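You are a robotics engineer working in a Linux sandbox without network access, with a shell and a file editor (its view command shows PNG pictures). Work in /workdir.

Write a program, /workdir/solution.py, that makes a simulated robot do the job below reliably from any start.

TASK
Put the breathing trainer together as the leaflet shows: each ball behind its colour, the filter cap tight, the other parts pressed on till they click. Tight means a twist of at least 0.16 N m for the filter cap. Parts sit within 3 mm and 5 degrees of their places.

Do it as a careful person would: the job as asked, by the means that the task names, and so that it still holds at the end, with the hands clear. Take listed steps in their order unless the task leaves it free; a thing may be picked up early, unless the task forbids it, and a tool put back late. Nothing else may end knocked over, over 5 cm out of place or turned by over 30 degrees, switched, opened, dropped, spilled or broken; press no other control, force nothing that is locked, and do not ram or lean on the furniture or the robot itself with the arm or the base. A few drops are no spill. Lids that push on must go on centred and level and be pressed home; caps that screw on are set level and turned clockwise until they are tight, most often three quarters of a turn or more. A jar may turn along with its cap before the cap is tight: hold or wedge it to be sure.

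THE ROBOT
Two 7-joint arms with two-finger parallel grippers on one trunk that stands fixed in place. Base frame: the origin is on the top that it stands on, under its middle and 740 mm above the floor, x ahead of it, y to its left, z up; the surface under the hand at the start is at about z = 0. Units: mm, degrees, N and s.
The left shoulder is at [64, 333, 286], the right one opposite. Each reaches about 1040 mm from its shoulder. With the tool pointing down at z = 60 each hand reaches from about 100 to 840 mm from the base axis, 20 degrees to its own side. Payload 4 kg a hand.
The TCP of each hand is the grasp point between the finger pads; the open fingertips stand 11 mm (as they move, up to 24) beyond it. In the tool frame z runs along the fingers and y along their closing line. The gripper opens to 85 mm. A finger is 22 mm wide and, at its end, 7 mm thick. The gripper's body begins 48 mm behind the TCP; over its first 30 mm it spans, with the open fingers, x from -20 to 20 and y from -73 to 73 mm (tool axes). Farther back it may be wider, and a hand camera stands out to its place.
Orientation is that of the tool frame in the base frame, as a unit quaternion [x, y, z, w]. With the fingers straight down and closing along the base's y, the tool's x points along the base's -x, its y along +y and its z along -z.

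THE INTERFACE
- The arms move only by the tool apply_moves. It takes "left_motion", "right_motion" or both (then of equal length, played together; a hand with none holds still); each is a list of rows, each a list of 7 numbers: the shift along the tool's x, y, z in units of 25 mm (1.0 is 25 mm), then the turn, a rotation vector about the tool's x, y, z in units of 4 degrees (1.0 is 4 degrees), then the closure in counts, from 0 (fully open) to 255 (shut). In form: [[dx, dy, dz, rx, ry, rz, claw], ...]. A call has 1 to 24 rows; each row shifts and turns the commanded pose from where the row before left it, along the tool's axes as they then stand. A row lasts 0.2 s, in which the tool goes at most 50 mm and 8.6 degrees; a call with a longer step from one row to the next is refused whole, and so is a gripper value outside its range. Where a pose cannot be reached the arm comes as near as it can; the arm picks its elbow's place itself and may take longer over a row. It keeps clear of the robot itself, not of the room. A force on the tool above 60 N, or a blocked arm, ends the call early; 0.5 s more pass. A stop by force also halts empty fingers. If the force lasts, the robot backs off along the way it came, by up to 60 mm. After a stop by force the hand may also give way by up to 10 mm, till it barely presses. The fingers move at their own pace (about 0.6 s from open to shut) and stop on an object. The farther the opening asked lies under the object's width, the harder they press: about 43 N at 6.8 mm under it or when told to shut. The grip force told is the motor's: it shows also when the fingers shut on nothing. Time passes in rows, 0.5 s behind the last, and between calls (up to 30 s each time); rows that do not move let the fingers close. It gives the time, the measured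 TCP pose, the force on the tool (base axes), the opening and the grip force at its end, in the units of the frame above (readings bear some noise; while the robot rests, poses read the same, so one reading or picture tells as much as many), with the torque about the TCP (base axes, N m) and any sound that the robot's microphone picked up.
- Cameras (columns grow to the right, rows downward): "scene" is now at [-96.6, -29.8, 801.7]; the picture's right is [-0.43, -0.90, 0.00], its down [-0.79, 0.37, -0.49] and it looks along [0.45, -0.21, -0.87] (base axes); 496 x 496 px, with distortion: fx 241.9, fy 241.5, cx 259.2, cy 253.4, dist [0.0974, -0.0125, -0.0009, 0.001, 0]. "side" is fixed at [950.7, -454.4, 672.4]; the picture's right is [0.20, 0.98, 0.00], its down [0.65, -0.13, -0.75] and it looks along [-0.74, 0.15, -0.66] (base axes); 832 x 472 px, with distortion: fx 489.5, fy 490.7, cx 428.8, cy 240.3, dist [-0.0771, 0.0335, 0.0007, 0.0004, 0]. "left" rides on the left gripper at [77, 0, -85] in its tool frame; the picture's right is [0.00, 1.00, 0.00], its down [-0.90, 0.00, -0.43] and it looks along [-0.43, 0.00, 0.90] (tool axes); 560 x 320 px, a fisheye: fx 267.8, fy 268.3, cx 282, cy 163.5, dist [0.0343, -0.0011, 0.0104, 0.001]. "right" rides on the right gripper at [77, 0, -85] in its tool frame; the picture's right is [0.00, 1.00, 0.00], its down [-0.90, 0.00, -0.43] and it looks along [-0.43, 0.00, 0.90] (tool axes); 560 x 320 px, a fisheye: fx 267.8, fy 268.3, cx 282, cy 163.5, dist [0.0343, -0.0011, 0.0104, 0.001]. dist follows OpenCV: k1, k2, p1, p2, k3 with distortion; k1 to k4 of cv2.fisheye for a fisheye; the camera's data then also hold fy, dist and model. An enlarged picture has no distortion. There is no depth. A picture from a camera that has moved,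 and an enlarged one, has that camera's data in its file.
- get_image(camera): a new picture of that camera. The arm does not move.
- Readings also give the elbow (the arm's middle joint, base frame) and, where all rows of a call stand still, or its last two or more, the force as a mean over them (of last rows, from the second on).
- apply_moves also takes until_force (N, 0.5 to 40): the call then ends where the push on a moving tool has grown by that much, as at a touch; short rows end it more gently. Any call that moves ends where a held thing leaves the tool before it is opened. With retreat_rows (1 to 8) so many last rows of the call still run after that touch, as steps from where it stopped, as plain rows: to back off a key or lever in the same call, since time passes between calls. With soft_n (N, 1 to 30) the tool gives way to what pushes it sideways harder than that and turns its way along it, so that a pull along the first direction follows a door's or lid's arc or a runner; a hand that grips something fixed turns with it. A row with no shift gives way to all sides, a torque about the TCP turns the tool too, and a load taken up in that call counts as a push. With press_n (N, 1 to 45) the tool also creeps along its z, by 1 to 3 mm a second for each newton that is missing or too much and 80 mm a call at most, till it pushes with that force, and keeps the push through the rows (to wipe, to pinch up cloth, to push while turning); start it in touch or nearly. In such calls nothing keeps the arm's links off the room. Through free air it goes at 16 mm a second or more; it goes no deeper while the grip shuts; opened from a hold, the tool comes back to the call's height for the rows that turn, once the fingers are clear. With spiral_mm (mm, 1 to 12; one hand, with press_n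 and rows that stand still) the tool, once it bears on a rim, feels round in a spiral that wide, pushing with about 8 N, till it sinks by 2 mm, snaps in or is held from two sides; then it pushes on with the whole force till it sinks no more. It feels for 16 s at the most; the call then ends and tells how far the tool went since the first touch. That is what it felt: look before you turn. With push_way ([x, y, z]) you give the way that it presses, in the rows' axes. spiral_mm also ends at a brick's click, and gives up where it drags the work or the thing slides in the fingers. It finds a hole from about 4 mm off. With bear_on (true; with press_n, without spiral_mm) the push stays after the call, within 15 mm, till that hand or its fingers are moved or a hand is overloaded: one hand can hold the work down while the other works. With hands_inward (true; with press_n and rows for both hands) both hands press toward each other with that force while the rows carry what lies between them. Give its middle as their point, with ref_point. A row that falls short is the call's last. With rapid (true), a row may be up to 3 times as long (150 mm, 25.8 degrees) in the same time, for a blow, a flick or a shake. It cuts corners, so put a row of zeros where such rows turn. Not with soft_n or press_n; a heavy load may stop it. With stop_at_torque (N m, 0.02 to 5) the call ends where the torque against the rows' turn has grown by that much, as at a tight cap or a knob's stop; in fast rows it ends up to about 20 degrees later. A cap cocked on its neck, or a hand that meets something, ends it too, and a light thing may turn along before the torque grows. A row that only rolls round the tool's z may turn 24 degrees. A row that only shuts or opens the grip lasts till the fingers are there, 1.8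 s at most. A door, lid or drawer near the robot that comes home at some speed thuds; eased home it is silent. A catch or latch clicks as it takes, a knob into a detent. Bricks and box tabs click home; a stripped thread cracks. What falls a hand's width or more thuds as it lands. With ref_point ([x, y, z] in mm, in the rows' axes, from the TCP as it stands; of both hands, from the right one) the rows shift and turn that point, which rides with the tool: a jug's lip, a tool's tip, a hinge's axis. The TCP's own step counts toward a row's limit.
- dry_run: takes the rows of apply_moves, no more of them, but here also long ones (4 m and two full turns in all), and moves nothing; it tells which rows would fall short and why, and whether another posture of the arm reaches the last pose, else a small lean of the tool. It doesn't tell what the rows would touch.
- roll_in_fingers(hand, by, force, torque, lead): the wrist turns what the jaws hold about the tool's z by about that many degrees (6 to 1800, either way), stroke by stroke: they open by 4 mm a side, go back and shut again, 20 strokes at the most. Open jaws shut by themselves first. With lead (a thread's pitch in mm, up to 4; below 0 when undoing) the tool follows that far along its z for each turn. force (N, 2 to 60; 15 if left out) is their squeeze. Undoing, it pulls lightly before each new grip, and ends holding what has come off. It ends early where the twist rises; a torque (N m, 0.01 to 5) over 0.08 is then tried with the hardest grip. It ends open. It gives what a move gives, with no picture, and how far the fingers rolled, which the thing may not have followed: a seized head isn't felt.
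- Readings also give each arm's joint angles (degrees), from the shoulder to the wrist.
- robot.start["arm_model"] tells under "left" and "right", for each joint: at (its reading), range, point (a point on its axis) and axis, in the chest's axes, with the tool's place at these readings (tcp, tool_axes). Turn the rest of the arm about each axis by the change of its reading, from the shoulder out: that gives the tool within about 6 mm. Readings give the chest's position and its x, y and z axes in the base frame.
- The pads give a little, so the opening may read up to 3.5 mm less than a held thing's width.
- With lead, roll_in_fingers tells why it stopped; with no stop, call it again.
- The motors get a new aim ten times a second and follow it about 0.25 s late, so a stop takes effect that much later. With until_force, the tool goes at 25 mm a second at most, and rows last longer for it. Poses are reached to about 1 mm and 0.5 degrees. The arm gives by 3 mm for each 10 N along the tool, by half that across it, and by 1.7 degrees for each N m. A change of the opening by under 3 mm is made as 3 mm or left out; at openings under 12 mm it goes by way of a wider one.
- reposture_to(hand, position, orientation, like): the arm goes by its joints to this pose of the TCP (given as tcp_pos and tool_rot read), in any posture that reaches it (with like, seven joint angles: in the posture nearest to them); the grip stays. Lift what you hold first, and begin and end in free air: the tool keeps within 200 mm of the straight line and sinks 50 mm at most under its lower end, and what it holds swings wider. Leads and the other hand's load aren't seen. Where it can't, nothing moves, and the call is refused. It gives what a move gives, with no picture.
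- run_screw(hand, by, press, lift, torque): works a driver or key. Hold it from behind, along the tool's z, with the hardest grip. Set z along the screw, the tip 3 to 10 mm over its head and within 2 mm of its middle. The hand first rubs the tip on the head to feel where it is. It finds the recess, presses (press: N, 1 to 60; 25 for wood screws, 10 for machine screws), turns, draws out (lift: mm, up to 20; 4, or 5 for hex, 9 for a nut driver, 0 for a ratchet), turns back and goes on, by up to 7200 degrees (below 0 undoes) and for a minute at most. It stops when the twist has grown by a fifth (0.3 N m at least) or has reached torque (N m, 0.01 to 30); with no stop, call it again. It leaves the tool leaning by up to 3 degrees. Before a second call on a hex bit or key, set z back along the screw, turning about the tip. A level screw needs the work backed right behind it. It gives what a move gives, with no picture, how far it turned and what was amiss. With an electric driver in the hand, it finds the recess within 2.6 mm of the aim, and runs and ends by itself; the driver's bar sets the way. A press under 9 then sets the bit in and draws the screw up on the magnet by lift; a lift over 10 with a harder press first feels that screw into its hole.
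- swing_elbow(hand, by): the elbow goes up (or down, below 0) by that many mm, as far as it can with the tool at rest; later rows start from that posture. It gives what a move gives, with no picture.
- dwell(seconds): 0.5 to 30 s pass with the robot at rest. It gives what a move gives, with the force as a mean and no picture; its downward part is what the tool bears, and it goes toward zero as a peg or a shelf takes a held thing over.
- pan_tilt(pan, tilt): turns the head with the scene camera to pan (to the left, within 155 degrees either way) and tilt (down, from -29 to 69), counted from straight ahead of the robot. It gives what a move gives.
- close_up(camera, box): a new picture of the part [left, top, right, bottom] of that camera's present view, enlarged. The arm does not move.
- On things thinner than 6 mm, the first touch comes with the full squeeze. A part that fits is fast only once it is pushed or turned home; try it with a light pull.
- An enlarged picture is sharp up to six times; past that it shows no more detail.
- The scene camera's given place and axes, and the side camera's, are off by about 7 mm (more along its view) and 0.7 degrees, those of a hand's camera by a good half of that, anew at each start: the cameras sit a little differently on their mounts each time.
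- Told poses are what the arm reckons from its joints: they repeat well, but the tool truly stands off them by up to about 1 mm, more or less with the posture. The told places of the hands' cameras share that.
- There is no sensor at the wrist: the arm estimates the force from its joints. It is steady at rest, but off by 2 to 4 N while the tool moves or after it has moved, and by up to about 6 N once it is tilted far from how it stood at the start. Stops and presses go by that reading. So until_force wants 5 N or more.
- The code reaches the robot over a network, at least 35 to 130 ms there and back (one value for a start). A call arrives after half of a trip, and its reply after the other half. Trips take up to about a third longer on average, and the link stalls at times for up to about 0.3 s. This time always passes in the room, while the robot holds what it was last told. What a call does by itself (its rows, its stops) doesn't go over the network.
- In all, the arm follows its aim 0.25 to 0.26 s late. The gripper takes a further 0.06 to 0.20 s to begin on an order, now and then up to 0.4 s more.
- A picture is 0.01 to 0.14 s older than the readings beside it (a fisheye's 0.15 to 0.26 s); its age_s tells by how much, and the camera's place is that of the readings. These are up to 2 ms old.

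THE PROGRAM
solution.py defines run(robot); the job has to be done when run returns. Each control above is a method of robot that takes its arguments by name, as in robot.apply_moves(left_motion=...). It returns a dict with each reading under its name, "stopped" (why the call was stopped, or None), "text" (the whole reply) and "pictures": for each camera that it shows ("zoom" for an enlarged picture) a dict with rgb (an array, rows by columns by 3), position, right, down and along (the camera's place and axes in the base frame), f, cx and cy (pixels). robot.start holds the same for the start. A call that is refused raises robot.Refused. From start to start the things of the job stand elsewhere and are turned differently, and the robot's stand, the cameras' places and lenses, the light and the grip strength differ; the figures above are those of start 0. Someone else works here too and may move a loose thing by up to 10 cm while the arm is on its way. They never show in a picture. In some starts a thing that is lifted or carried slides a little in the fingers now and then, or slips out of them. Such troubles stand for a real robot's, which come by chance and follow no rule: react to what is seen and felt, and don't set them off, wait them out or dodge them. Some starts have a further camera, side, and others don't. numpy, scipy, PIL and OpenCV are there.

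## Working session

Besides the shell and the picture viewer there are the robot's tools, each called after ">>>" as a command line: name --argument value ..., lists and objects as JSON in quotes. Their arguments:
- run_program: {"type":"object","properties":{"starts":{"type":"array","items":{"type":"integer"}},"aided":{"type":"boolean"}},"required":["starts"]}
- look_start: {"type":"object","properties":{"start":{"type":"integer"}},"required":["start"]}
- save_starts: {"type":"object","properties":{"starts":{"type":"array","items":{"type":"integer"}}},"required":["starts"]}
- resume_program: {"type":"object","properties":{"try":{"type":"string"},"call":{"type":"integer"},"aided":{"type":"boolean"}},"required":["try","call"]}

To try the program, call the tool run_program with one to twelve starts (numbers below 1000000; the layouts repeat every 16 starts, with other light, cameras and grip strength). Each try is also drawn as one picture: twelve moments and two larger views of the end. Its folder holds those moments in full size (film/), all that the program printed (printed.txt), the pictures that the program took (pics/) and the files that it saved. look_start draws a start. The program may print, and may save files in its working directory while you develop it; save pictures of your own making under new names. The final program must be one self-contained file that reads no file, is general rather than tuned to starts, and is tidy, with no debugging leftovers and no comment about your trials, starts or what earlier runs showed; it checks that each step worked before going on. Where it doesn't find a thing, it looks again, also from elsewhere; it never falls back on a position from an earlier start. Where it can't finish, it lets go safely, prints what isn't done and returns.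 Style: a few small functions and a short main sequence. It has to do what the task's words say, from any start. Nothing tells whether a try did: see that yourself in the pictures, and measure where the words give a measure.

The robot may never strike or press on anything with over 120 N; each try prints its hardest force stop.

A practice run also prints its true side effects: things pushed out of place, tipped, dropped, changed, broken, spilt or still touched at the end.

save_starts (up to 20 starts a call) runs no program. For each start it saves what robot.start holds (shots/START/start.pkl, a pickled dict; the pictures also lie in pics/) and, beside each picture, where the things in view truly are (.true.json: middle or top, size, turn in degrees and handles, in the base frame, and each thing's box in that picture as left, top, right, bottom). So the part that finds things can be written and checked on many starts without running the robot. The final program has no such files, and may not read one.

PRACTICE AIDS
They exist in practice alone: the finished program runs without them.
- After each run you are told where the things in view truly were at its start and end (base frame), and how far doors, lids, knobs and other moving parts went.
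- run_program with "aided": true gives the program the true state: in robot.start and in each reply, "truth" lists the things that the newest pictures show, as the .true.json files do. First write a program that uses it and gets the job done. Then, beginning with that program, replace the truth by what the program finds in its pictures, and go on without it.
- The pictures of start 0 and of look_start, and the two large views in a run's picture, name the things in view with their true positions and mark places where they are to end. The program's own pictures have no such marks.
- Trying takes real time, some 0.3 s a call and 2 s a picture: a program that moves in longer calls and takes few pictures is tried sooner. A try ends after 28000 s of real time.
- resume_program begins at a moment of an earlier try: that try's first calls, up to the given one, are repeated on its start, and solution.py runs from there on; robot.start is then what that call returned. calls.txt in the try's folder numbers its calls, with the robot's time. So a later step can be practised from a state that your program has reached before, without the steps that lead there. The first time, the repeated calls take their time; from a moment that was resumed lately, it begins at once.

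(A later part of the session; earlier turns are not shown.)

View /workdir/runs/043_start205/film.png

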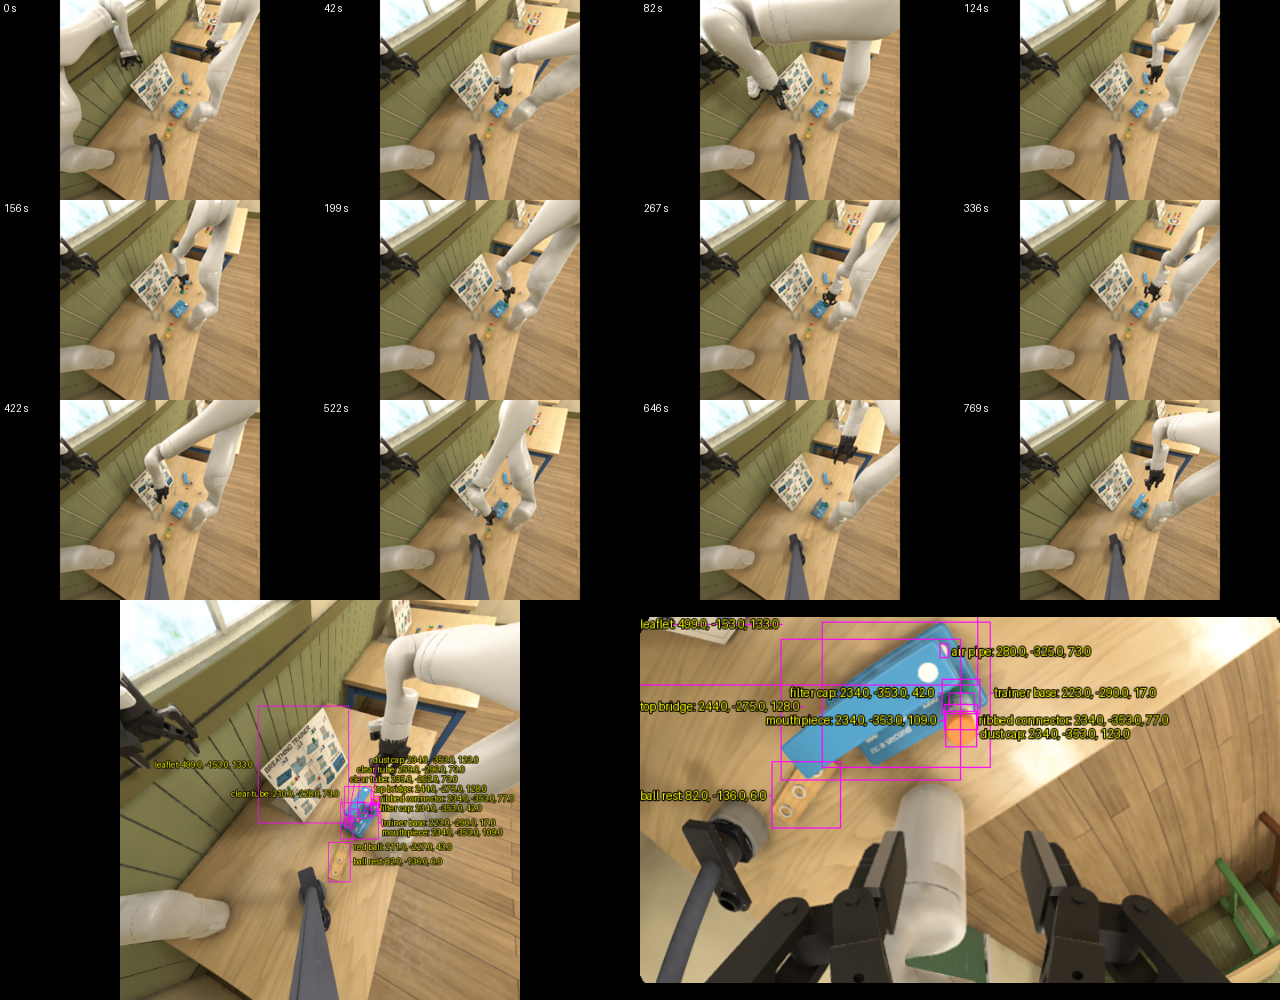

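>>> run_program --starts '[212,213,214,215,228,229,230,231,244,245,246,247]'

```text
start 212: the program ran to its end; ended at 784 s after 474 calls; force stops 0; side effects: none; picture: runs/044_start212/film.png
truly, at the start (base frame, mm): trainer base middle [230.0, 303.0, 17.0], turned -158.0 degrees; red ball middle [349.0, 496.0, 22.0], turned -65.0 degrees; yellow ball middle [439.0, 538.0, 22.0], turned -65.0 degrees; green ball middle [394.0, 517.0, 22.0], turned -65.0 degrees; air filter middle [125.0, 165.0, 12.0], turned -52.0 degrees; clear tube middle [362.0, 372.0, 53.0], turned -139.0 degrees; clear tube middle [312.0, 428.0, 53.0], turned -125.0 degrees; clear tube middle [550.0, 545.0, 53.0], turned -131.0 degrees; air pipe middle [169.0, 118.0, 53.0], turned -149.0 degrees; top bridge middle [234.0, 81.0, 11.0], turned -125.0 degrees; filter cap middle [46.0, 178.0, 22.0], turned -59.0 degrees; ribbed connector middle [95.0, 128.0, 25.0], turned -105.0 degrees; mouthpiece middle [92.0, 245.0, 17.0], turned -108.0 degrees; dust cap middle [-41.0, 221.0, 8.0], turned -171.0 degrees; leaflet middle [472.0, 63.0, 133.0], turned -128.0 degrees; ball rest middle [394.0, 517.0, 6.0], turned -155.0 degrees
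truly, at the end (base frame, mm): trainer base middle [237.0, 292.0, 17.0], turned -147.0 degrees; red ball middle [301.0, 302.0, 43.0], turned -40.0 degrees; yellow ball middle [264.0, 280.0, 43.0], turned -122.0 degrees; green ball middle [229.0, 256.0, 43.0], turned -80.0 degrees; air filter middle [174.0, 284.0, 36.0], turned 90.0 degrees; clear tube middle [300.0, 301.0, 73.0], turned 151.0 degrees; clear tube middle [265.0, 279.0, 73.0], turned -122.0 degrees; clear tube middle [230.0, 256.0, 73.0], turned 160.0 degrees; air pipe middle [199.0, 237.0, 73.0], turned -87.0 degrees; top bridge middle [251.0, 270.0, 128.0], turned -148.0 degrees; filter cap middle [174.0, 284.0, 42.0], turned 83.0 degrees; ribbed connector middle [174.0, 284.0, 77.0], turned -147.0 degrees; mouthpiece middle [174.0, 284.0, 109.0], turned -87.0 degrees; dust cap middle [174.0, 283.0, 123.0], turned -79.0 degrees; leaflet middle [472.0, 63.0, 133.0], turned -128.0 degrees; ball rest middle [394.0, 517.0, 6.0], turned -155.0 degrees

start 213: the program ran to its end; ended at 913 s after 468 calls; force stops 0; side effects: none; picture: runs/044_start213/film.png
truly, at the start (base frame, mm): trainer base middle [268.0, -362.0, 17.0], turned -36.0 degrees; red ball middle [178.0, -211.0, 22.0], turned 51.0 degrees; yellow ball middle [100.0, -148.0, 22.0], turned 51.0 degrees; green ball middle [139.0, -179.0, 22.0], turned 51.0 degrees; air filter middle [362.0, -462.0, 12.0], turned 63.0 degrees; clear tube middle [275.0, -181.0, 53.0], turned -65.0 degrees; clear tube middle [215.0, -83.0, 53.0], turned -56.0 degrees; clear tube middle [62.0, -77.0, 53.0], turned -16.0 degrees; air pipe middle [462.0, -459.0, 53.0], turned -68.0 degrees; top bridge middle [617.0, -426.0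, 11.0], turned -32.0 degrees; filter cap middle [449.0, -530.0, 22.0], turned 32.0 degrees; ribbed connector middle [307.0, -584.0, 25.0], turned -23.0 degrees; mouthpiece middle [342.0, -534.0, 17.0], turned -45.0 degrees; dust cap middle [393.0, -638.0, 8.0], turned -70.0 degrees; leaflet middle [441.0, -68.0, 133.0], turned -35.0 degrees
truly, at the end (base frame, mm): trainer base middle [262.0, -365.0, 17.0], turned -31.0 degrees; red ball middle [227.0, -311.0, 43.0], turned 14.0 degrees; yellow ball middle [261.0, -334.0, 43.0], turned -12.0 degrees; green ball middle [298.0, -356.0, 43.0], turned -40.0 degrees; air filter middle [298.0, -418.0, 37.0], turned 90.0 degrees; clear tube middle [226.0, -312.0, 73.0], turned -91.0 degrees; clear tube middle [298.0, -356.0, 73.0], turned 14.0 degrees; clear tube middle [262.0, -334.0, 73.0], turned 30.0 degrees; air pipe middle [329.0, -375.0, 73.0], turned -43.0 degrees; top bridge middle [276.0, -342.0, 128.0], turned -32.0 degrees; filter cap middle [298.0, -418.0, 42.0], turned 83.0 degrees; ribbed connector middle [298.0, -418.0, 77.0], turned -23.0 degrees; mouthpiece middle [298.0, -418.0, 109.0], turned 113.0 degrees; dust cap middle [298.0, -418.0, 122.0], turned -11.0 degrees; ball rest middle [140.0, -181.0, 6.0], turned -39.0 degrees; leaflet middle [448.0, -66.0, 133.0], turned -36.0 degrees

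start 214: the program ran to its end; ended at 811 s after 437 calls; force stops 0; side effects: none; picture: runs/044_start214/film.png
truly, at the start (base frame, mm): trainer base middle [260.0, -265.0, 17.0], turned -84.0 degrees; red ball middle [2.0, -225.0, 22.0], turned 8.0 degrees; yellow ball middle [-12.0, -126.0, 22.0], turned 8.0 degrees; green ball middle [-5.0, -175.0, 22.0], turned 8.0 degrees; air filter middle [412.0, -352.0, 12.0], turned 49.0 degrees; clear tube middle [157.0, -175.0, 53.0], turned -30.0 degrees; clear tube middle [87.0, -119.0, 53.0], turned -22.0 degrees; clear tube middle [228.0, -49.0, 53.0], turned -52.0 degrees; air pipe middle [431.0, -415.0, 53.0], turned -31.0 degrees; top bridge middle [567.0, -427.0, 11.0], turned -49.0 degrees; filter cap middle [380.0, -510.0, 22.0], turned 71.0 degrees; ribbed connector middle [543.0, -496.0, 25.0], turned -80.0 degrees; mouthpiece middle [285.0, -468.0, 17.0], turned -17.0 degrees; dust cap middle [437.0, -600.0, 8.0], turned -73.0 degrees; leaflet middle [505.0, -148.0, 133.0], turned -48.0 degrees
truly, at the end (base frame, mm): trainer base middle [260.0, -264.0, 17.0], turned -81.0 degrees; red ball middle [278.0, -203.0, 43.0], turned -43.0 degrees; yellow ball middle [284.0, -243.0, 43.0], turned -82.0 degrees; green ball middle [289.0, -285.0, 43.0], turned 177.0 degrees; air filter middle [242.0, -325.0, 35.0], turned 8.0 degrees; clear tube middle [277.0, -203.0, 73.0], turned -64.0 degrees; clear tube middle [290.0, -286.0, 73.0], turned -4.0 degrees; clear tube middle [284.0, -245.0, 73.0], turned -84.0 degrees; air pipe middle [295.0, -322.0, 73.0], turned -33.0 degrees; top bridge middle [286.0, -260.0, 128.0], turned -81.0 degrees; filter cap middle [242.0, -326.0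, 42.0], turned 130.0 degrees; ribbed connector middle [242.0, -326.0, 77.0], turned -20.0 degrees; mouthpiece middle [243.0, -326.0, 109.0], turned 21.0 degrees; dust cap middle [243.0, -326.0, 123.0], turned -35.0 degrees; leaflet middle [505.0, -148.0, 133.0], turned -48.0 degrees; ball rest middle [-4.0, -174.0, 6.0], turned -81.0 degrees

start 215: the program ran to its end; ended at 702 s after 395 calls; force stops 0; side effects: none; picture: runs/044_start215/film.png
truly, at the start (base frame, mm): trainer base middle [252.0, -298.0, 17.0], turned -23.0 degrees; red ball middle [119.0, -209.0, 22.0], turned 41.0 degrees; yellow ball middle [54.0, -133.0, 22.0], turned 41.0 degrees; green ball middle [87.0, -171.0, 22.0], turned 41.0 degrees; air filter middle [273.0, -469.0, 12.0], turned 61.0 degrees; clear tube middle [228.0, -110.0, 53.0], turned -54.0 degrees; clear tube middle [140.0, -114.0, 53.0], turned -15.0 degrees; clear tube middle [144.0, 20.0, 53.0], turned -8.0 degrees; air pipe middle [449.0, -387.0, 53.0], turned -45.0 degrees; top bridge middle [543.0, -495.0, 11.0], turned -27.0 degrees; filter cap middle [379.0, -383.0, 22.0], turned 35.0 degrees; ribbed connector middle [417.0, -440.0, 25.0], turned -68.0 degrees; mouthpiece middle [303.0, -554.0, 17.0], turned -20.0 degrees; dust cap middle [234.0, -545.0, 8.0], turned -41.0 degrees; leaflet middle [432.0, -123.0, 133.0], turned -45.0 degrees
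truly, at the end (base frame, mm): trainer base middle [250.0, -304.0, 17.0], turned -18.0 degrees; red ball middle [202.0, -262.0, 43.0], turned 4.0 degrees; yellow ball middle [242.0, -275.0, 43.0], turned 3.0 degrees; green ball middle [282.0, -288.0, 43.0], turned 8.0 degrees; air filter middle [297.0, -348.0, 35.0], turned 93.0 degrees; clear tube middle [203.0, -262.0, 73.0], turned -27.0 degrees; clear tube middle [282.0, -287.0, 73.0], turned -8.0 degrees; clear tube middle [243.0, -275.0, 73.0], turned -34.0 degrees; air pipe middle [317.0, -298.0, 73.0], turned -122.0 degrees; top bridge middle [258.0, -279.0, 128.0], turned -17.0 degrees; filter cap middle [297.0, -348.0, 42.0], turned 80.0 degrees; ribbed connector middle [297.0, -348.0, 77.0], turned 25.0 degrees; mouthpiece middle [297.0, -348.0, 109.0], turned 53.0 degrees; dust cap middle [297.0, -348.0, 123.0], turned 42.0 degrees; leaflet middle [432.0, -123.0, 133.0], turned -45.0 degrees; ball rest middle [88.0, -172.0, 6.0], turned -49.0 degrees

start 228: the program ran to its end; ended at 941 s after 515 calls; force stops 0; side effects: none; picture: runs/044_start228/film.png
truly, at the start (base frame, mm): trainer base middle [230.0, 303.0, 17.0], turned -158.0 degrees; red ball middle [349.0, 496.0, 22.0], turned -65.0 degrees; yellow ball middle [439.0, 538.0, 22.0], turned -65.0 degrees; green ball middle [394.0, 517.0, 22.0], turned -65.0 degrees; air filter middle [125.0, 165.0, 12.0], turned -52.0 degrees; clear tube middle [362.0, 372.0, 53.0], turned -139.0 degrees; clear tube middle [312.0, 428.0, 53.0], turned -125.0 degrees; clear tube middle [550.0, 545.0, 53.0], turned -131.0 degrees; air pipe middle [169.0, 118.0, 53.0], turned -149.0 degrees; top bridge middle [234.0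, 81.0, 11.0], turned -125.0 degrees; filter cap middle [46.0, 178.0, 22.0], turned -59.0 degrees; ribbed connector middle [95.0, 128.0, 25.0], turned -105.0 degrees; mouthpiece middle [92.0, 245.0, 17.0], turned -108.0 degrees; dust cap middle [-41.0, 221.0, 8.0], turned -171.0 degrees; leaflet middle [472.0, 63.0, 133.0], turned -128.0 degrees; ball rest middle [394.0, 517.0, 6.0], turned -155.0 degrees
truly, at the end (base frame, mm): trainer base middle [229.0, 310.0, 17.0], turned -145.0 degrees; red ball middle [292.0, 321.0, 43.0], turned -64.0 degrees; yellow ball middle [258.0, 297.0, 43.0], turned -82.0 degrees; green ball middle [223.0, 273.0, 43.0], turned -74.0 degrees; air filter middle [166.0, 299.0, 35.0], turned 93.0 degrees; clear tube middle [292.0, 322.0, 73.0], turned -132.0 degrees; clear tube middle [257.0, 298.0, 73.0], turned -110.0 degrees; clear tube middle [223.0, 274.0, 73.0], turned 155.0 degrees; air pipe middle [193.0, 253.0, 73.0], turned -85.0 degrees; top bridge middle [244.0, 288.0, 128.0], turned -145.0 degrees; filter cap middle [166.0, 299.0, 42.0], turned -4.0 degrees; ribbed connector middle [166.0, 299.0, 77.0], turned -158.0 degrees; mouthpiece middle [166.0, 299.0, 110.0], turned -96.0 degrees; dust cap middle [166.0, 298.0, 123.0], turned -67.0 degrees; ball rest middle [395.0, 517.0, 6.0], turned -155.0 degrees; leaflet middle [472.0, 63.0, 133.0], turned -128.0 degrees

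start 229: the program ran to its end; ended at 714 s after 388 calls; force stops 0; side effects: none; picture: runs/044_start229/film.png
truly, at the start (base frame, mm): trainer base middle [268.0, -362.0, 17.0], turned -36.0 degrees; red ball middle [178.0, -211.0, 22.0], turned 51.0 degrees; yellow ball middle [100.0, -147.0, 22.0], turned 51.0 degrees; green ball middle [139.0, -179.0, 22.0], turned 51.0 degrees; air filter middle [362.0, -462.0, 12.0], turned 63.0 degrees; clear tube middle [275.0, -181.0, 53.0], turned -65.0 degrees; clear tube middle [215.0, -83.0, 53.0], turned -56.0 degrees; clear tube middle [63.0, -77.0, 53.0], turned -16.0 degrees; air pipe middle [462.0, -459.0, 53.0], turned -68.0 degrees; top bridge middle [617.0, -426.0, 11.0], turned -32.0 degrees; filter cap middle [449.0, -529.0, 22.0], turned 32.0 degrees; ribbed connector middle [307.0, -584.0, 25.0], turned -23.0 degrees; mouthpiece middle [342.0, -534.0, 17.0], turned -45.0 degrees; dust cap middle [393.0, -637.0, 8.0], turned -70.0 degrees; leaflet middle [441.0, -68.0, 133.0], turned -35.0 degrees; ball rest middle [139.0, -179.0, 6.0], turned -39.0 degrees
truly, at the end (base frame, mm): trainer base middle [267.0, -366.0, 17.0], turned -37.0 degrees; red ball middle [236.0, -309.0, 43.0], turned 3.0 degrees; yellow ball middle [269.0, -336.0, 43.0], turned -16.0 degrees; green ball middle [304.0, -359.0, 43.0], turned -61.0 degrees; air filter middle [297.0, -422.0, 35.0], turned 86.0 degrees; clear tube middle [236.0, -310.0, 73.0], turned -93.0 degrees; clear tube middle [270.0, -335.0, 73.0], turned -172.0 degrees; clear tube middle [304.0, -360.0, 73.0], turned -133.0 degrees; air pipe middle [332.0, -382.0, 73.0], turned -25.0 degrees; top bridge middle [283.0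, -345.0, 128.0], turned -37.0 degrees; filter cap middle [297.0, -422.0, 42.0], turned 62.0 degrees; ribbed connector middle [298.0, -422.0, 77.0], turned -20.0 degrees; mouthpiece middle [298.0, -422.0, 109.0], turned 117.0 degrees; dust cap middle [298.0, -422.0, 123.0], turned -18.0 degrees; ball rest middle [140.0, -180.0, 6.0], turned -39.0 degrees; leaflet middle [441.0, -68.0, 133.0], turned -35.0 degrees

start 230: the program ran to its end; ended at 773 s after 426 calls; force stops 0; side effects: none; picture: runs/044_start230/film.png
truly, at the start (base frame, mm): trainer base middle [260.0, -265.0, 17.0], turned -84.0 degrees; red ball middle [2.0, -225.0, 22.0], turned 8.0 degrees; yellow ball middle [-12.0, -126.0, 22.0], turned 8.0 degrees; green ball middle [-5.0, -175.0, 22.0], turned 8.0 degrees; air filter middle [412.0, -352.0, 12.0], turned 49.0 degrees; clear tube middle [156.0, -175.0, 53.0], turned -30.0 degrees; clear tube middle [87.0, -119.0, 53.0], turned -22.0 degrees; clear tube middle [228.0, -49.0, 53.0], turned -52.0 degrees; air pipe middle [431.0, -415.0, 53.0], turned -31.0 degrees; top bridge middle [567.0, -427.0, 11.0], turned -49.0 degrees; filter cap middle [380.0, -510.0, 22.0], turned 71.0 degrees; ribbed connector middle [543.0, -496.0, 25.0], turned -80.0 degrees; mouthpiece middle [285.0, -468.0, 17.0], turned -17.0 degrees; dust cap middle [437.0, -600.0, 8.0], turned -73.0 degrees; leaflet middle [505.0, -148.0, 133.0], turned -48.0 degrees
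truly, at the end (base frame, mm): trainer base middle [252.0, -262.0, 17.0], turned -77.0 degrees; red ball middle [264.0, -199.0, 43.0], turned -39.0 degrees; yellow ball middle [274.0, -240.0, 43.0], turned -119.0 degrees; green ball middle [284.0, -281.0, 43.0], turned -162.0 degrees; air filter middle [238.0, -325.0, 35.0], turned 12.0 degrees; clear tube middle [265.0, -200.0, 73.0], turned -65.0 degrees; clear tube middle [283.0, -282.0, 73.0], turned -160.0 degrees; clear tube middle [274.0, -241.0, 73.0], turned -19.0 degrees; air pipe middle [291.0, -317.0, 73.0], turned -122.0 degrees; top bridge middle [277.0, -256.0, 128.0], turned -77.0 degrees; filter cap middle [238.0, -325.0, 42.0], turned 134.0 degrees; ribbed connector middle [239.0, -325.0, 77.0], turned -58.0 degrees; mouthpiece middle [239.0, -325.0, 109.0], turned 25.0 degrees; dust cap middle [239.0, -325.0, 123.0], turned -30.0 degrees; leaflet middle [505.0, -148.0, 133.0], turned -48.0 degrees; ball rest middle [-5.0, -174.0, 6.0], turned -81.0 degrees

start 231: the program ran to its end; ended at 629 s after 347 calls; force stops 0; side effects: none; picture: runs/044_start231/film.png
truly, at the start (base frame, mm): trainer base middle [252.0, -298.0, 17.0], turned -23.0 degrees; red ball middle [119.0, -209.0, 22.0], turned 41.0 degrees; yellow ball middle [54.0, -133.0, 22.0], turned 41.0 degrees; green ball middle [87.0, -171.0, 22.0], turned 41.0 degrees; air filter middle [273.0, -469.0, 12.0], turned 61.0 degrees; clear tube middle [228.0, -110.0, 53.0], turned -54.0 degrees; clear tube middle [140.0, -114.0, 53.0], turned -15.0 degrees; clear tube middle [144.0, 20.0, 53.0], turned -8.0 degrees; air pipe middle [449.0, -387.0, 53.0], turned -45.0 degrees; top bridge middle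 [543.0, -495.0, 11.0], turned -27.0 degrees; filter cap middle [379.0, -383.0, 22.0], turned 35.0 degrees; ribbed connector middle [417.0, -440.0, 25.0], turned -68.0 degrees; mouthpiece middle [303.0, -554.0, 17.0], turned -20.0 degrees; dust cap middle [234.0, -545.0, 8.0], turned -41.0 degrees; leaflet middle [432.0, -123.0, 133.0], turned -45.0 degrees
truly, at the end (base frame, mm): trainer base middle [251.0, -301.0, 17.0], turned -22.0 degrees; red ball middle [208.0, -254.0, 43.0], turned -5.0 degrees; yellow ball middle [245.0, -271.0, 43.0], turned -136.0 degrees; green ball middle [285.0, -285.0, 43.0], turned 47.0 degrees; air filter middle [295.0, -348.0, 35.0], turned 109.0 degrees; clear tube middle [207.0, -255.0, 73.0], turned -27.0 degrees; clear tube middle [246.0, -271.0, 73.0], turned -117.0 degrees; clear tube middle [285.0, -286.0, 73.0], turned -60.0 degrees; air pipe middle [318.0, -300.0, 73.0], turned -126.0 degrees; top bridge middle [261.0, -277.0, 128.0], turned -22.0 degrees; filter cap middle [295.0, -347.0, 42.0], turned 74.0 degrees; ribbed connector middle [295.0, -348.0, 77.0], turned 20.0 degrees; mouthpiece middle [295.0, -347.0, 109.0], turned 48.0 degrees; dust cap middle [295.0, -347.0, 123.0], turned 37.0 degrees; leaflet middle [432.0, -123.0, 133.0], turned -45.0 degrees; ball rest middle [88.0, -172.0, 6.0], turned -49.0 degrees

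start 244: the program ran to its end; ended at 912 s after 513 calls; force stops 0; side effects: trainer dust cap on the floor; picture: runs/044_start244/film.png
truly, at the start (base frame, mm): trainer base middle [230.0, 302.0, 17.0], turned -158.0 degrees; red ball middle [349.0, 496.0, 22.0], turned -65.0 degrees; yellow ball middle [440.0, 538.0, 22.0], turned -65.0 degrees; green ball middle [394.0, 517.0, 22.0], turned -65.0 degrees; air filter middle [125.0, 165.0, 12.0], turned -52.0 degrees; clear tube middle [362.0, 372.0, 53.0], turned -139.0 degrees; clear tube middle [312.0, 428.0, 53.0], turned -125.0 degrees; clear tube middle [550.0, 545.0, 53.0], turned -131.0 degrees; air pipe middle [169.0, 118.0, 53.0], turned -150.0 degrees; top bridge middle [234.0, 81.0, 11.0], turned -125.0 degrees; filter cap middle [46.0, 178.0, 22.0], turned -59.0 degrees; ribbed connector middle [95.0, 128.0, 25.0], turned -105.0 degrees; mouthpiece middle [92.0, 245.0, 17.0], turned -108.0 degrees; dust cap middle [-41.0, 221.0, 8.0], turned -171.0 degrees; leaflet middle [472.0, 63.0, 133.0], turned -128.0 degrees; ball rest middle [394.0, 517.0, 6.0], turned -155.0 degrees
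truly, at the end (base frame, mm): trainer base middle [244.0, 312.0, 17.0], turned -154.0 degrees; red ball middle [308.0, 313.0, 43.0], turned -131.0 degrees; yellow ball middle [270.0, 295.0, 43.0], turned -99.0 degrees; green ball middle [232.0, 276.0, 43.0], turned -124.0 degrees; air filter middle [180.0, 311.0, 37.0], turned 83.0 degrees; clear tube middle [308.0, 315.0, 73.0], turned 143.0 degrees; clear tube middle [270.0, 296.0, 73.0], turned -120.0 degrees; clear tube middle [232.0, 277.0, 73.0], turned 146.0 degrees; air pipe middle [200.0, 262.0, 73.0], turned -93.0 degrees; top bridge middle [256.0, 289.0, 128.0], turned -154.0 degrees; filter cap middle [180.0, 311.0, 42.0], turned 98.0 degrees; ribbed connector middle [180.0, 311.0, 77.0], turned -34.0 degrees; mouthpiece middle [180.0, 311.0, 109.0], turned -101.0 degrees; dust cap middle [-170.0, -669.0, -728.0], turned -90.0 degrees; ball rest middle [394.0, 518.0, 6.0], turned -155.0 degrees
Stopped: I cannot find the dust cap. Not done: dust cap

start 245: the program ran to its end; ended at 867 s after 504 calls; force stops 0; side effects: none; picture: runs/044_start245/film.png
truly, at the start (base frame, mm): trainer base middle [268.0, -362.0, 17.0], turned -36.0 degrees; red ball middle [178.0, -211.0, 22.0], turned 51.0 degrees; yellow ball middle [100.0, -148.0, 22.0], turned 51.0 degrees; green ball middle [139.0, -179.0, 22.0], turned 51.0 degrees; air filter middle [362.0, -462.0, 12.0], turned 63.0 degrees; clear tube middle [275.0, -181.0, 53.0], turned -65.0 degrees; clear tube middle [215.0, -83.0, 53.0], turned -56.0 degrees; clear tube middle [62.0, -77.0, 53.0], turned -16.0 degrees; air pipe middle [462.0, -459.0, 53.0], turned -68.0 degrees; top bridge middle [617.0, -426.0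, 11.0], turned -32.0 degrees; filter cap middle [449.0, -530.0, 22.0], turned 32.0 degrees; ribbed connector middle [307.0, -584.0, 25.0], turned -23.0 degrees; mouthpiece middle [342.0, -534.0, 17.0], turned -45.0 degrees; dust cap middle [393.0, -638.0, 8.0], turned -70.0 degrees; leaflet middle [441.0, -68.0, 133.0], turned -35.0 degrees; ball rest middle [139.0, -179.0, 6.0], turned -39.0 degrees
truly, at the end (base frame, mm): trainer base middle [272.0, -369.0, 17.0], turned -35.0 degrees; red ball middle [238.0, -314.0, 43.0], turned 5.0 degrees; yellow ball middle [273.0, -339.0, 43.0], turned -13.0 degrees; green ball middle [307.0, -363.0, 43.0], turned -33.0 degrees; air filter middle [304.0, -425.0, 35.0], turned 86.0 degrees; clear tube middle [239.0, -314.0, 73.0], turned -92.0 degrees; clear tube middle [274.0, -338.0, 73.0], turned -160.0 degrees; clear tube middle [308.0, -362.0, 73.0], turned -132.0 degrees; air pipe middle [338.0, -383.0, 73.0], turned -45.0 degrees; top bridge middle [279.0, -345.0, 136.0], turned -34.0 degrees; filter cap middle [304.0, -424.0, 42.0], turned 67.0 degrees; ribbed connector middle [307.0, -584.0, 25.0], turned -23.0 degrees; mouthpiece middle [342.0, -534.0, 17.0], turned -45.0 degrees; dust cap middle [393.0, -638.0, 8.0], turned -70.0 degrees; ball rest middle [140.0, -179.0, 6.0], turned -39.0 degrees; leaflet middle [441.0, -68.0, 133.0], turned -35.0 degrees
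Stopped: the bridge does not click. Not done: bridge, connector, mouthpiece, dust cap

start 246: the program ran to its end; ended at 394 s after 150 calls; force stops 0; side effects: none; picture: runs/044_start246/film.png
truly, at the start (base frame, mm): trainer base middle [260.0, -265.0, 17.0], turned -84.0 degrees; red ball middle [2.0, -225.0, 22.0], turned 8.0 degrees; yellow ball middle [-12.0, -126.0, 22.0], turned 8.0 degrees; green ball middle [-5.0, -175.0, 22.0], turned 8.0 degrees; air filter middle [412.0, -352.0, 12.0], turned 49.0 degrees; clear tube middle [156.0, -175.0, 53.0], turned -30.0 degrees; clear tube middle [87.0, -119.0, 53.0], turned -22.0 degrees; clear tube middle [228.0, -49.0, 53.0], turned -52.0 degrees; air pipe middle [431.0, -415.0, 53.0], turned -31.0 degrees; top bridge middle [567.0, -427.0, 11.0], turned -49.0 degrees; filter cap middle [380.0, -510.0, 22.0], turned 71.0 degrees; ribbed connector middle [543.0, -496.0, 25.0], turned -80.0 degrees; mouthpiece middle [285.0, -468.0, 17.0], turned -17.0 degrees; dust cap middle [437.0, -600.0, 8.0], turned -73.0 degrees; leaflet middle [505.0, -148.0, 133.0], turned -48.0 degrees
truly, at the end (base frame, mm): trainer base middle [260.0, -265.0, 17.0], turned -84.0 degrees; red ball middle [2.0, -225.0, 22.0], turned 8.0 degrees; yellow ball middle [-12.0, -126.0, 22.0], turned 8.0 degrees; green ball middle [-5.0, -175.0, 22.0], turned 8.0 degrees; air filter middle [239.0, -327.0, 41.0], turned -5.0 degrees; clear tube middle [156.0, -175.0, 53.0], turned -30.0 degrees; clear tube middle [87.0, -119.0, 53.0], turned -22.0 degrees; clear tube middle [228.0, -49.0, 53.0], turned -52.0 degrees; air pipe middle [431.0, -415.0, 53.0], turned -31.0 degrees; top bridge middle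 [567.0, -427.0, 11.0], turned -49.0 degrees; filter cap middle [380.0, -510.0, 22.0], turned 71.0 degrees; ribbed connector middle [543.0, -496.0, 25.0], turned -80.0 degrees; mouthpiece middle [285.0, -468.0, 17.0], turned -17.0 degrees; dust cap middle [437.0, -600.0, 8.0], turned -73.0 degrees
Stopped: I cannot find the filter. Not done: filter, filter cap, tube, tube, tube, red ball, yellow ball, green ball, pipe, bridge, connector, mouthpiece, dust cap

start 247: the program ran to its end; ended at 918 s after 472 calls; force stops 0; side effects: none; picture: runs/044_start247/film.png
truly, at the start (base frame, mm): trainer base middle [252.0, -298.0, 17.0], turned -23.0 degrees; red ball middle [119.0, -209.0, 22.0], turned 41.0 degrees; yellow ball middle [54.0, -133.0, 22.0], turned 41.0 degrees; green ball middle [87.0, -171.0, 22.0], turned 41.0 degrees; air filter middle [273.0, -469.0, 12.0], turned 61.0 degrees; clear tube middle [228.0, -110.0, 53.0], turned -54.0 degrees; clear tube middle [140.0, -114.0, 53.0], turned -15.0 degrees; clear tube middle [144.0, 20.0, 53.0], turned -8.0 degrees; air pipe middle [449.0, -387.0, 53.0], turned -45.0 degrees; top bridge middle [543.0, -495.0, 11.0], turned -27.0 degrees; filter cap middle [379.0, -383.0, 22.0], turned 35.0 degrees; ribbed connector middle [417.0, -440.0, 25.0], turned -68.0 degrees; mouthpiece middle [303.0, -554.0, 17.0], turned -20.0 degrees; dust cap middle [234.0, -545.0, 8.0], turned -41.0 degrees; leaflet middle [432.0, -123.0, 133.0], turned -45.0 degrees
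truly, at the end (base frame, mm): trainer base middle [251.0, -303.0, 17.0], turned -20.0 degrees; red ball middle [205.0, -259.0, 43.0], turned 2.0 degrees; yellow ball middle [244.0, -272.0, 43.0], turned 3.0 degrees; green ball middle [284.0, -287.0, 43.0], turned 148.0 degrees; air filter middle [297.0, -348.0, 35.0], turned 91.0 degrees; clear tube middle [205.0, -259.0, 73.0], turned -28.0 degrees; clear tube middle [284.0, -287.0, 73.0], turned -177.0 degrees; clear tube middle [245.0, -273.0, 73.0], turned -48.0 degrees; air pipe middle [318.0, -299.0, 73.0], turned -125.0 degrees; top bridge middle [260.0, -278.0, 128.0], turned -19.0 degrees; filter cap middle [297.0, -348.0, 42.0], turned -173.0 degrees; ribbed connector middle [297.0, -348.0, 77.0], turned 22.0 degrees; mouthpiece middle [297.0, -348.0, 109.0], turned 49.0 degrees; dust cap middle [297.0, -348.0, 123.0], turned 39.0 degrees; leaflet middle [434.0, -122.0, 133.0], turned -45.0 degrees; ball rest middle [87.0, -171.0, 6.0], turned -49.0 degrees
```

```bash
cd /workdir && cat mz.py lg.sh sm.sh replay.py | head -120; ls runs/044_start246/pics | head -100 | tr '\n' ' '; echo; cat runs/044_start246/calls.txt | sed -n 55,100p | tr '\n' ';'
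```

```text
import sys,glob
from PIL import Image
d='runs/'+sys.argv[1]
calls=[int(l.split()[0]) for l in open(d+'/calls.txt') if 'close_up' in l]
f=sorted(glob.glob(d+'/pics/*zoom.png'))
ims=[Image.open(f[calls.index(int(n))]).convert('RGB') for n in sys.argv[2:]]
ims=[i.resize((int(i.width*520/i.height),520)) for i in ims]
o=Image.new('RGB',(sum(i.width for i in ims),520));x=0
for i in ims: o.paste(i,(x,0));x+=i.width
o.save('/tmp/m.png')
grep -v '^      #.*Tz [-0-9.]* *\(until_force=15\|press_n=[0-9]*\)\? *$' runs/$1/log.txt | grep -v '^      @' | cut -c1-${W:-170}
for d in runs/$1_*; do c() { grep -a -c "$1" $d/log.txt; }; echo ${d#runs/} untw $(c UNTWIST) miss $(c "TRAVEL MISS") search $(c SEARCH) fb $(c FIND_BASE) ptop $(c PRESS_TOP) regrip $(c REGRIP) spiral $(c spiral) takefail $(c "  take ") ballin $(c "ball inside True") thud $(c thud) left $(c "left the tool"); done
import json,glob
from core import *
from PIL import Image
class Run:
    def __init__(s,name):
        s.d='runs/'+name
        s.calls=[int(l.split()[0]) for l in open(s.d+'/calls.txt') if 'close_up' in l]
        s.f=sorted(glob.glob(s.d+'/pics/*zoom.png'))
    def view(s,n,mount):
        f=s.f[s.calls.index(n)]
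        pic=json.load(open(f[:-3]+'json')); pic['rgb']=np.array(Image.open(f).convert('RGB'))
        A=np.array([pic[k] for k in ('right','down','along')])
        R=Rot.from_matrix(A.T@CAMERA_AXES).as_matrix(); p=np.array(pic['position'])-R@CAMERA
        v=View(pic,R,mount); v.rgb=pic['rgb']
        return v,p,R
    def mount(s,near):
        m=np.zeros(6); views=[]
        for n in s.calls[1:6]:
            v=s.view(n,m)[0]; seen=spot(v,'base',near,40,least=.25); views.append(v); m,mis=calibrate(views,seen,m); near=seen.p
        return m
000_left.json 000_left.png 000_right.json 000_right.png 000_scene.json 000_scene.png 000_side.json 000_side.png 001_zoom.json 001_zoom.png 009_zoom.json 009_zoom.png 014_zoom.json 014_zoom.png 019_zoom.json 019_zoom.png 024_zoom.json 024_zoom.png 029_zoom.json 029_zoom.png 034_zoom.json 034_zoom.png 039_zoom.json 039_zoom.png 045_zoom.json 045_zoom.png 050_zoom.json 050_zoom.png 056_zoom.json 056_zoom.png 062_zoom.json 062_zoom.png 070_zoom.json 070_zoom.png 076_zoom.json 076_zoom.png 080_zoom.json 080_zoom.png 085_zoom.json 085_zoom.png 090_zoom.json 090_zoom.png 095_zoom.json 095_zoom.png 100_zoom.json 100_zoom.png 104_zoom.json 104_zoom.png 109_zoom.json 109_zoom.png 115_zoom.json 115_zoom.png 121_zoom.json 121_zoom.png 126_zoom.json 126_zoom.png 130_zoom.json 130_zoom.png 135_zoom.json 135_zoom.png 139_zoom.json 139_zoom.png 144_zoom.json 144_zoom.png 151_zoom.json 151_zoom.png 158_zoom.json 158_zoom.png 164_zoom.json 164_zoom.png 168_zoom.json 168_zoom.png 173_zoom.json 173_zoom.png 178_zoom.json 178_zoom.png 
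55 150.1 s apply_moves;56 150.2 s close_up;57 156.6 s apply_moves;58 159.2 s apply_moves;59 160.6 s apply_moves;60 161.4 s apply_moves;61 161.5 s close_up;62 165.0 s apply_moves;63 165.9 s apply_moves;64 166.0 s close_up;65 168.0 s apply_moves;66 171.5 s apply_moves;67 172.6 s apply_moves;68 173.5 s apply_moves;69 173.6 s close_up;70 175.7 s apply_moves;71 176.6 s apply_moves;72 177.4 s apply_moves;73 177.5 s close_up;74 186.6 s apply_moves;75 187.4 s apply_moves;76 188.3 s apply_moves;77 188.4 s close_up;78 195.4 s apply_moves;79 196.3 s apply_moves;80 197.1 s apply_moves;81 197.3 s close_up;82 205.4 s apply_moves;83 206.3 s apply_moves;84 207.1 s apply_moves;85 207.2 s close_up;86 216.0 s apply_moves;87 216.8 s apply_moves;88 217.7 s apply_moves;89 217.8 s close_up;90 228.2 s apply_moves;91 232.7 s apply_moves;92 233.5 s apply_moves;93 234.4 s apply_moves;94 234.5 s close_up;95 244.5 s apply_moves;96 246.0 s apply_moves;97 246.8 s apply_moves;98 247.7 s apply_moves;99 247.8 s close_up;100 256.3 s apply_moves;
```

View /workdir/runs/044_start245/film.png

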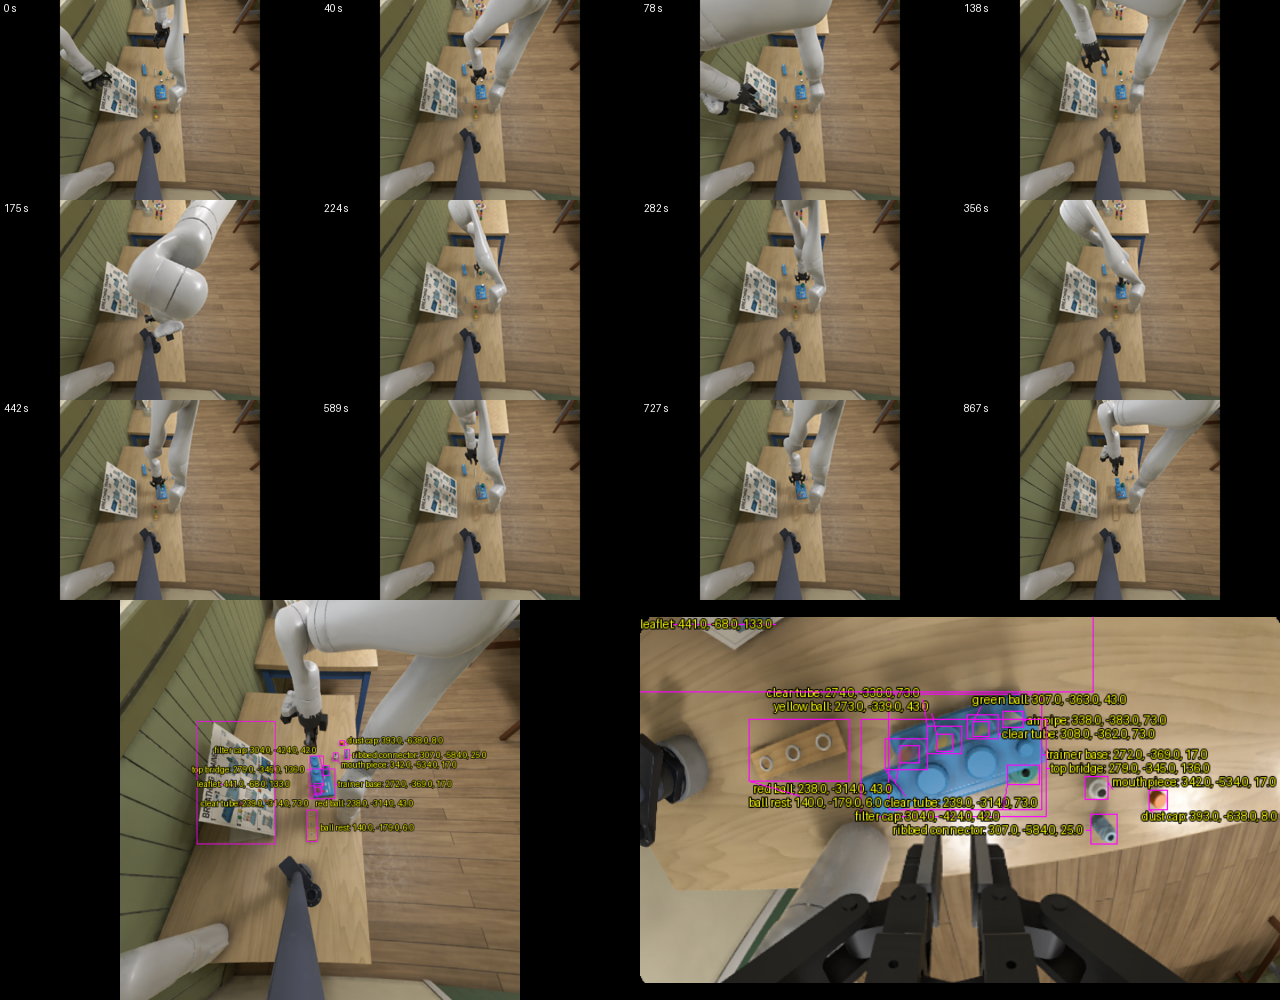

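```bash
cd /workdir && cat > mg.py <<'E'
import sys,glob
from PIL import Image, ImageDraw
d='runs/'+sys.argv[1]
calls=[int(l.split()[0]) for l in open(d+'/calls.txt') if 'close_up' in l]
f=sorted(glob.glob(d+'/pics/*zoom.png'))
a,b=int(sys.argv[2]),int(sys.argv[3]); S=int(sys.argv[4]) if len(sys.argv)>4 else 300
sel=[(c,x) for c,x in zip(calls,f) if a<=c<=b]
n=1500//S
o=Image.new('RGB',(n*S,S*((len(sel)+n-1)//n)))
for k,(c,x) in enumerate(sel):
    i=Image.open(x).convert('RGB'); i.thumbnail((S,S)); ImageDraw.Draw(i).text((3,3),str(c),fill='red'); o.paste(i,(k%n*S,k//n*S))
o.save(sys.argv[5] if len(sys.argv)>5 else '/tmp/m.png'); print(len(calls),len(f),[c for c,_ in sel])
E
python mg.py 044_start246 60 82 300 /tmp/m1.png; python mg.py 044_start245 370 445 300 /tmp/m2.png; python mg.py 044_start244 395 450 300 /tmp/m3.png
```

```text
34 34 [61, 64, 69, 73, 77, 81]
68 68 [375, 412]
85 85 [398, 401, 406, 421, 424, 428, 432, 436, 440, 444, 449]
```

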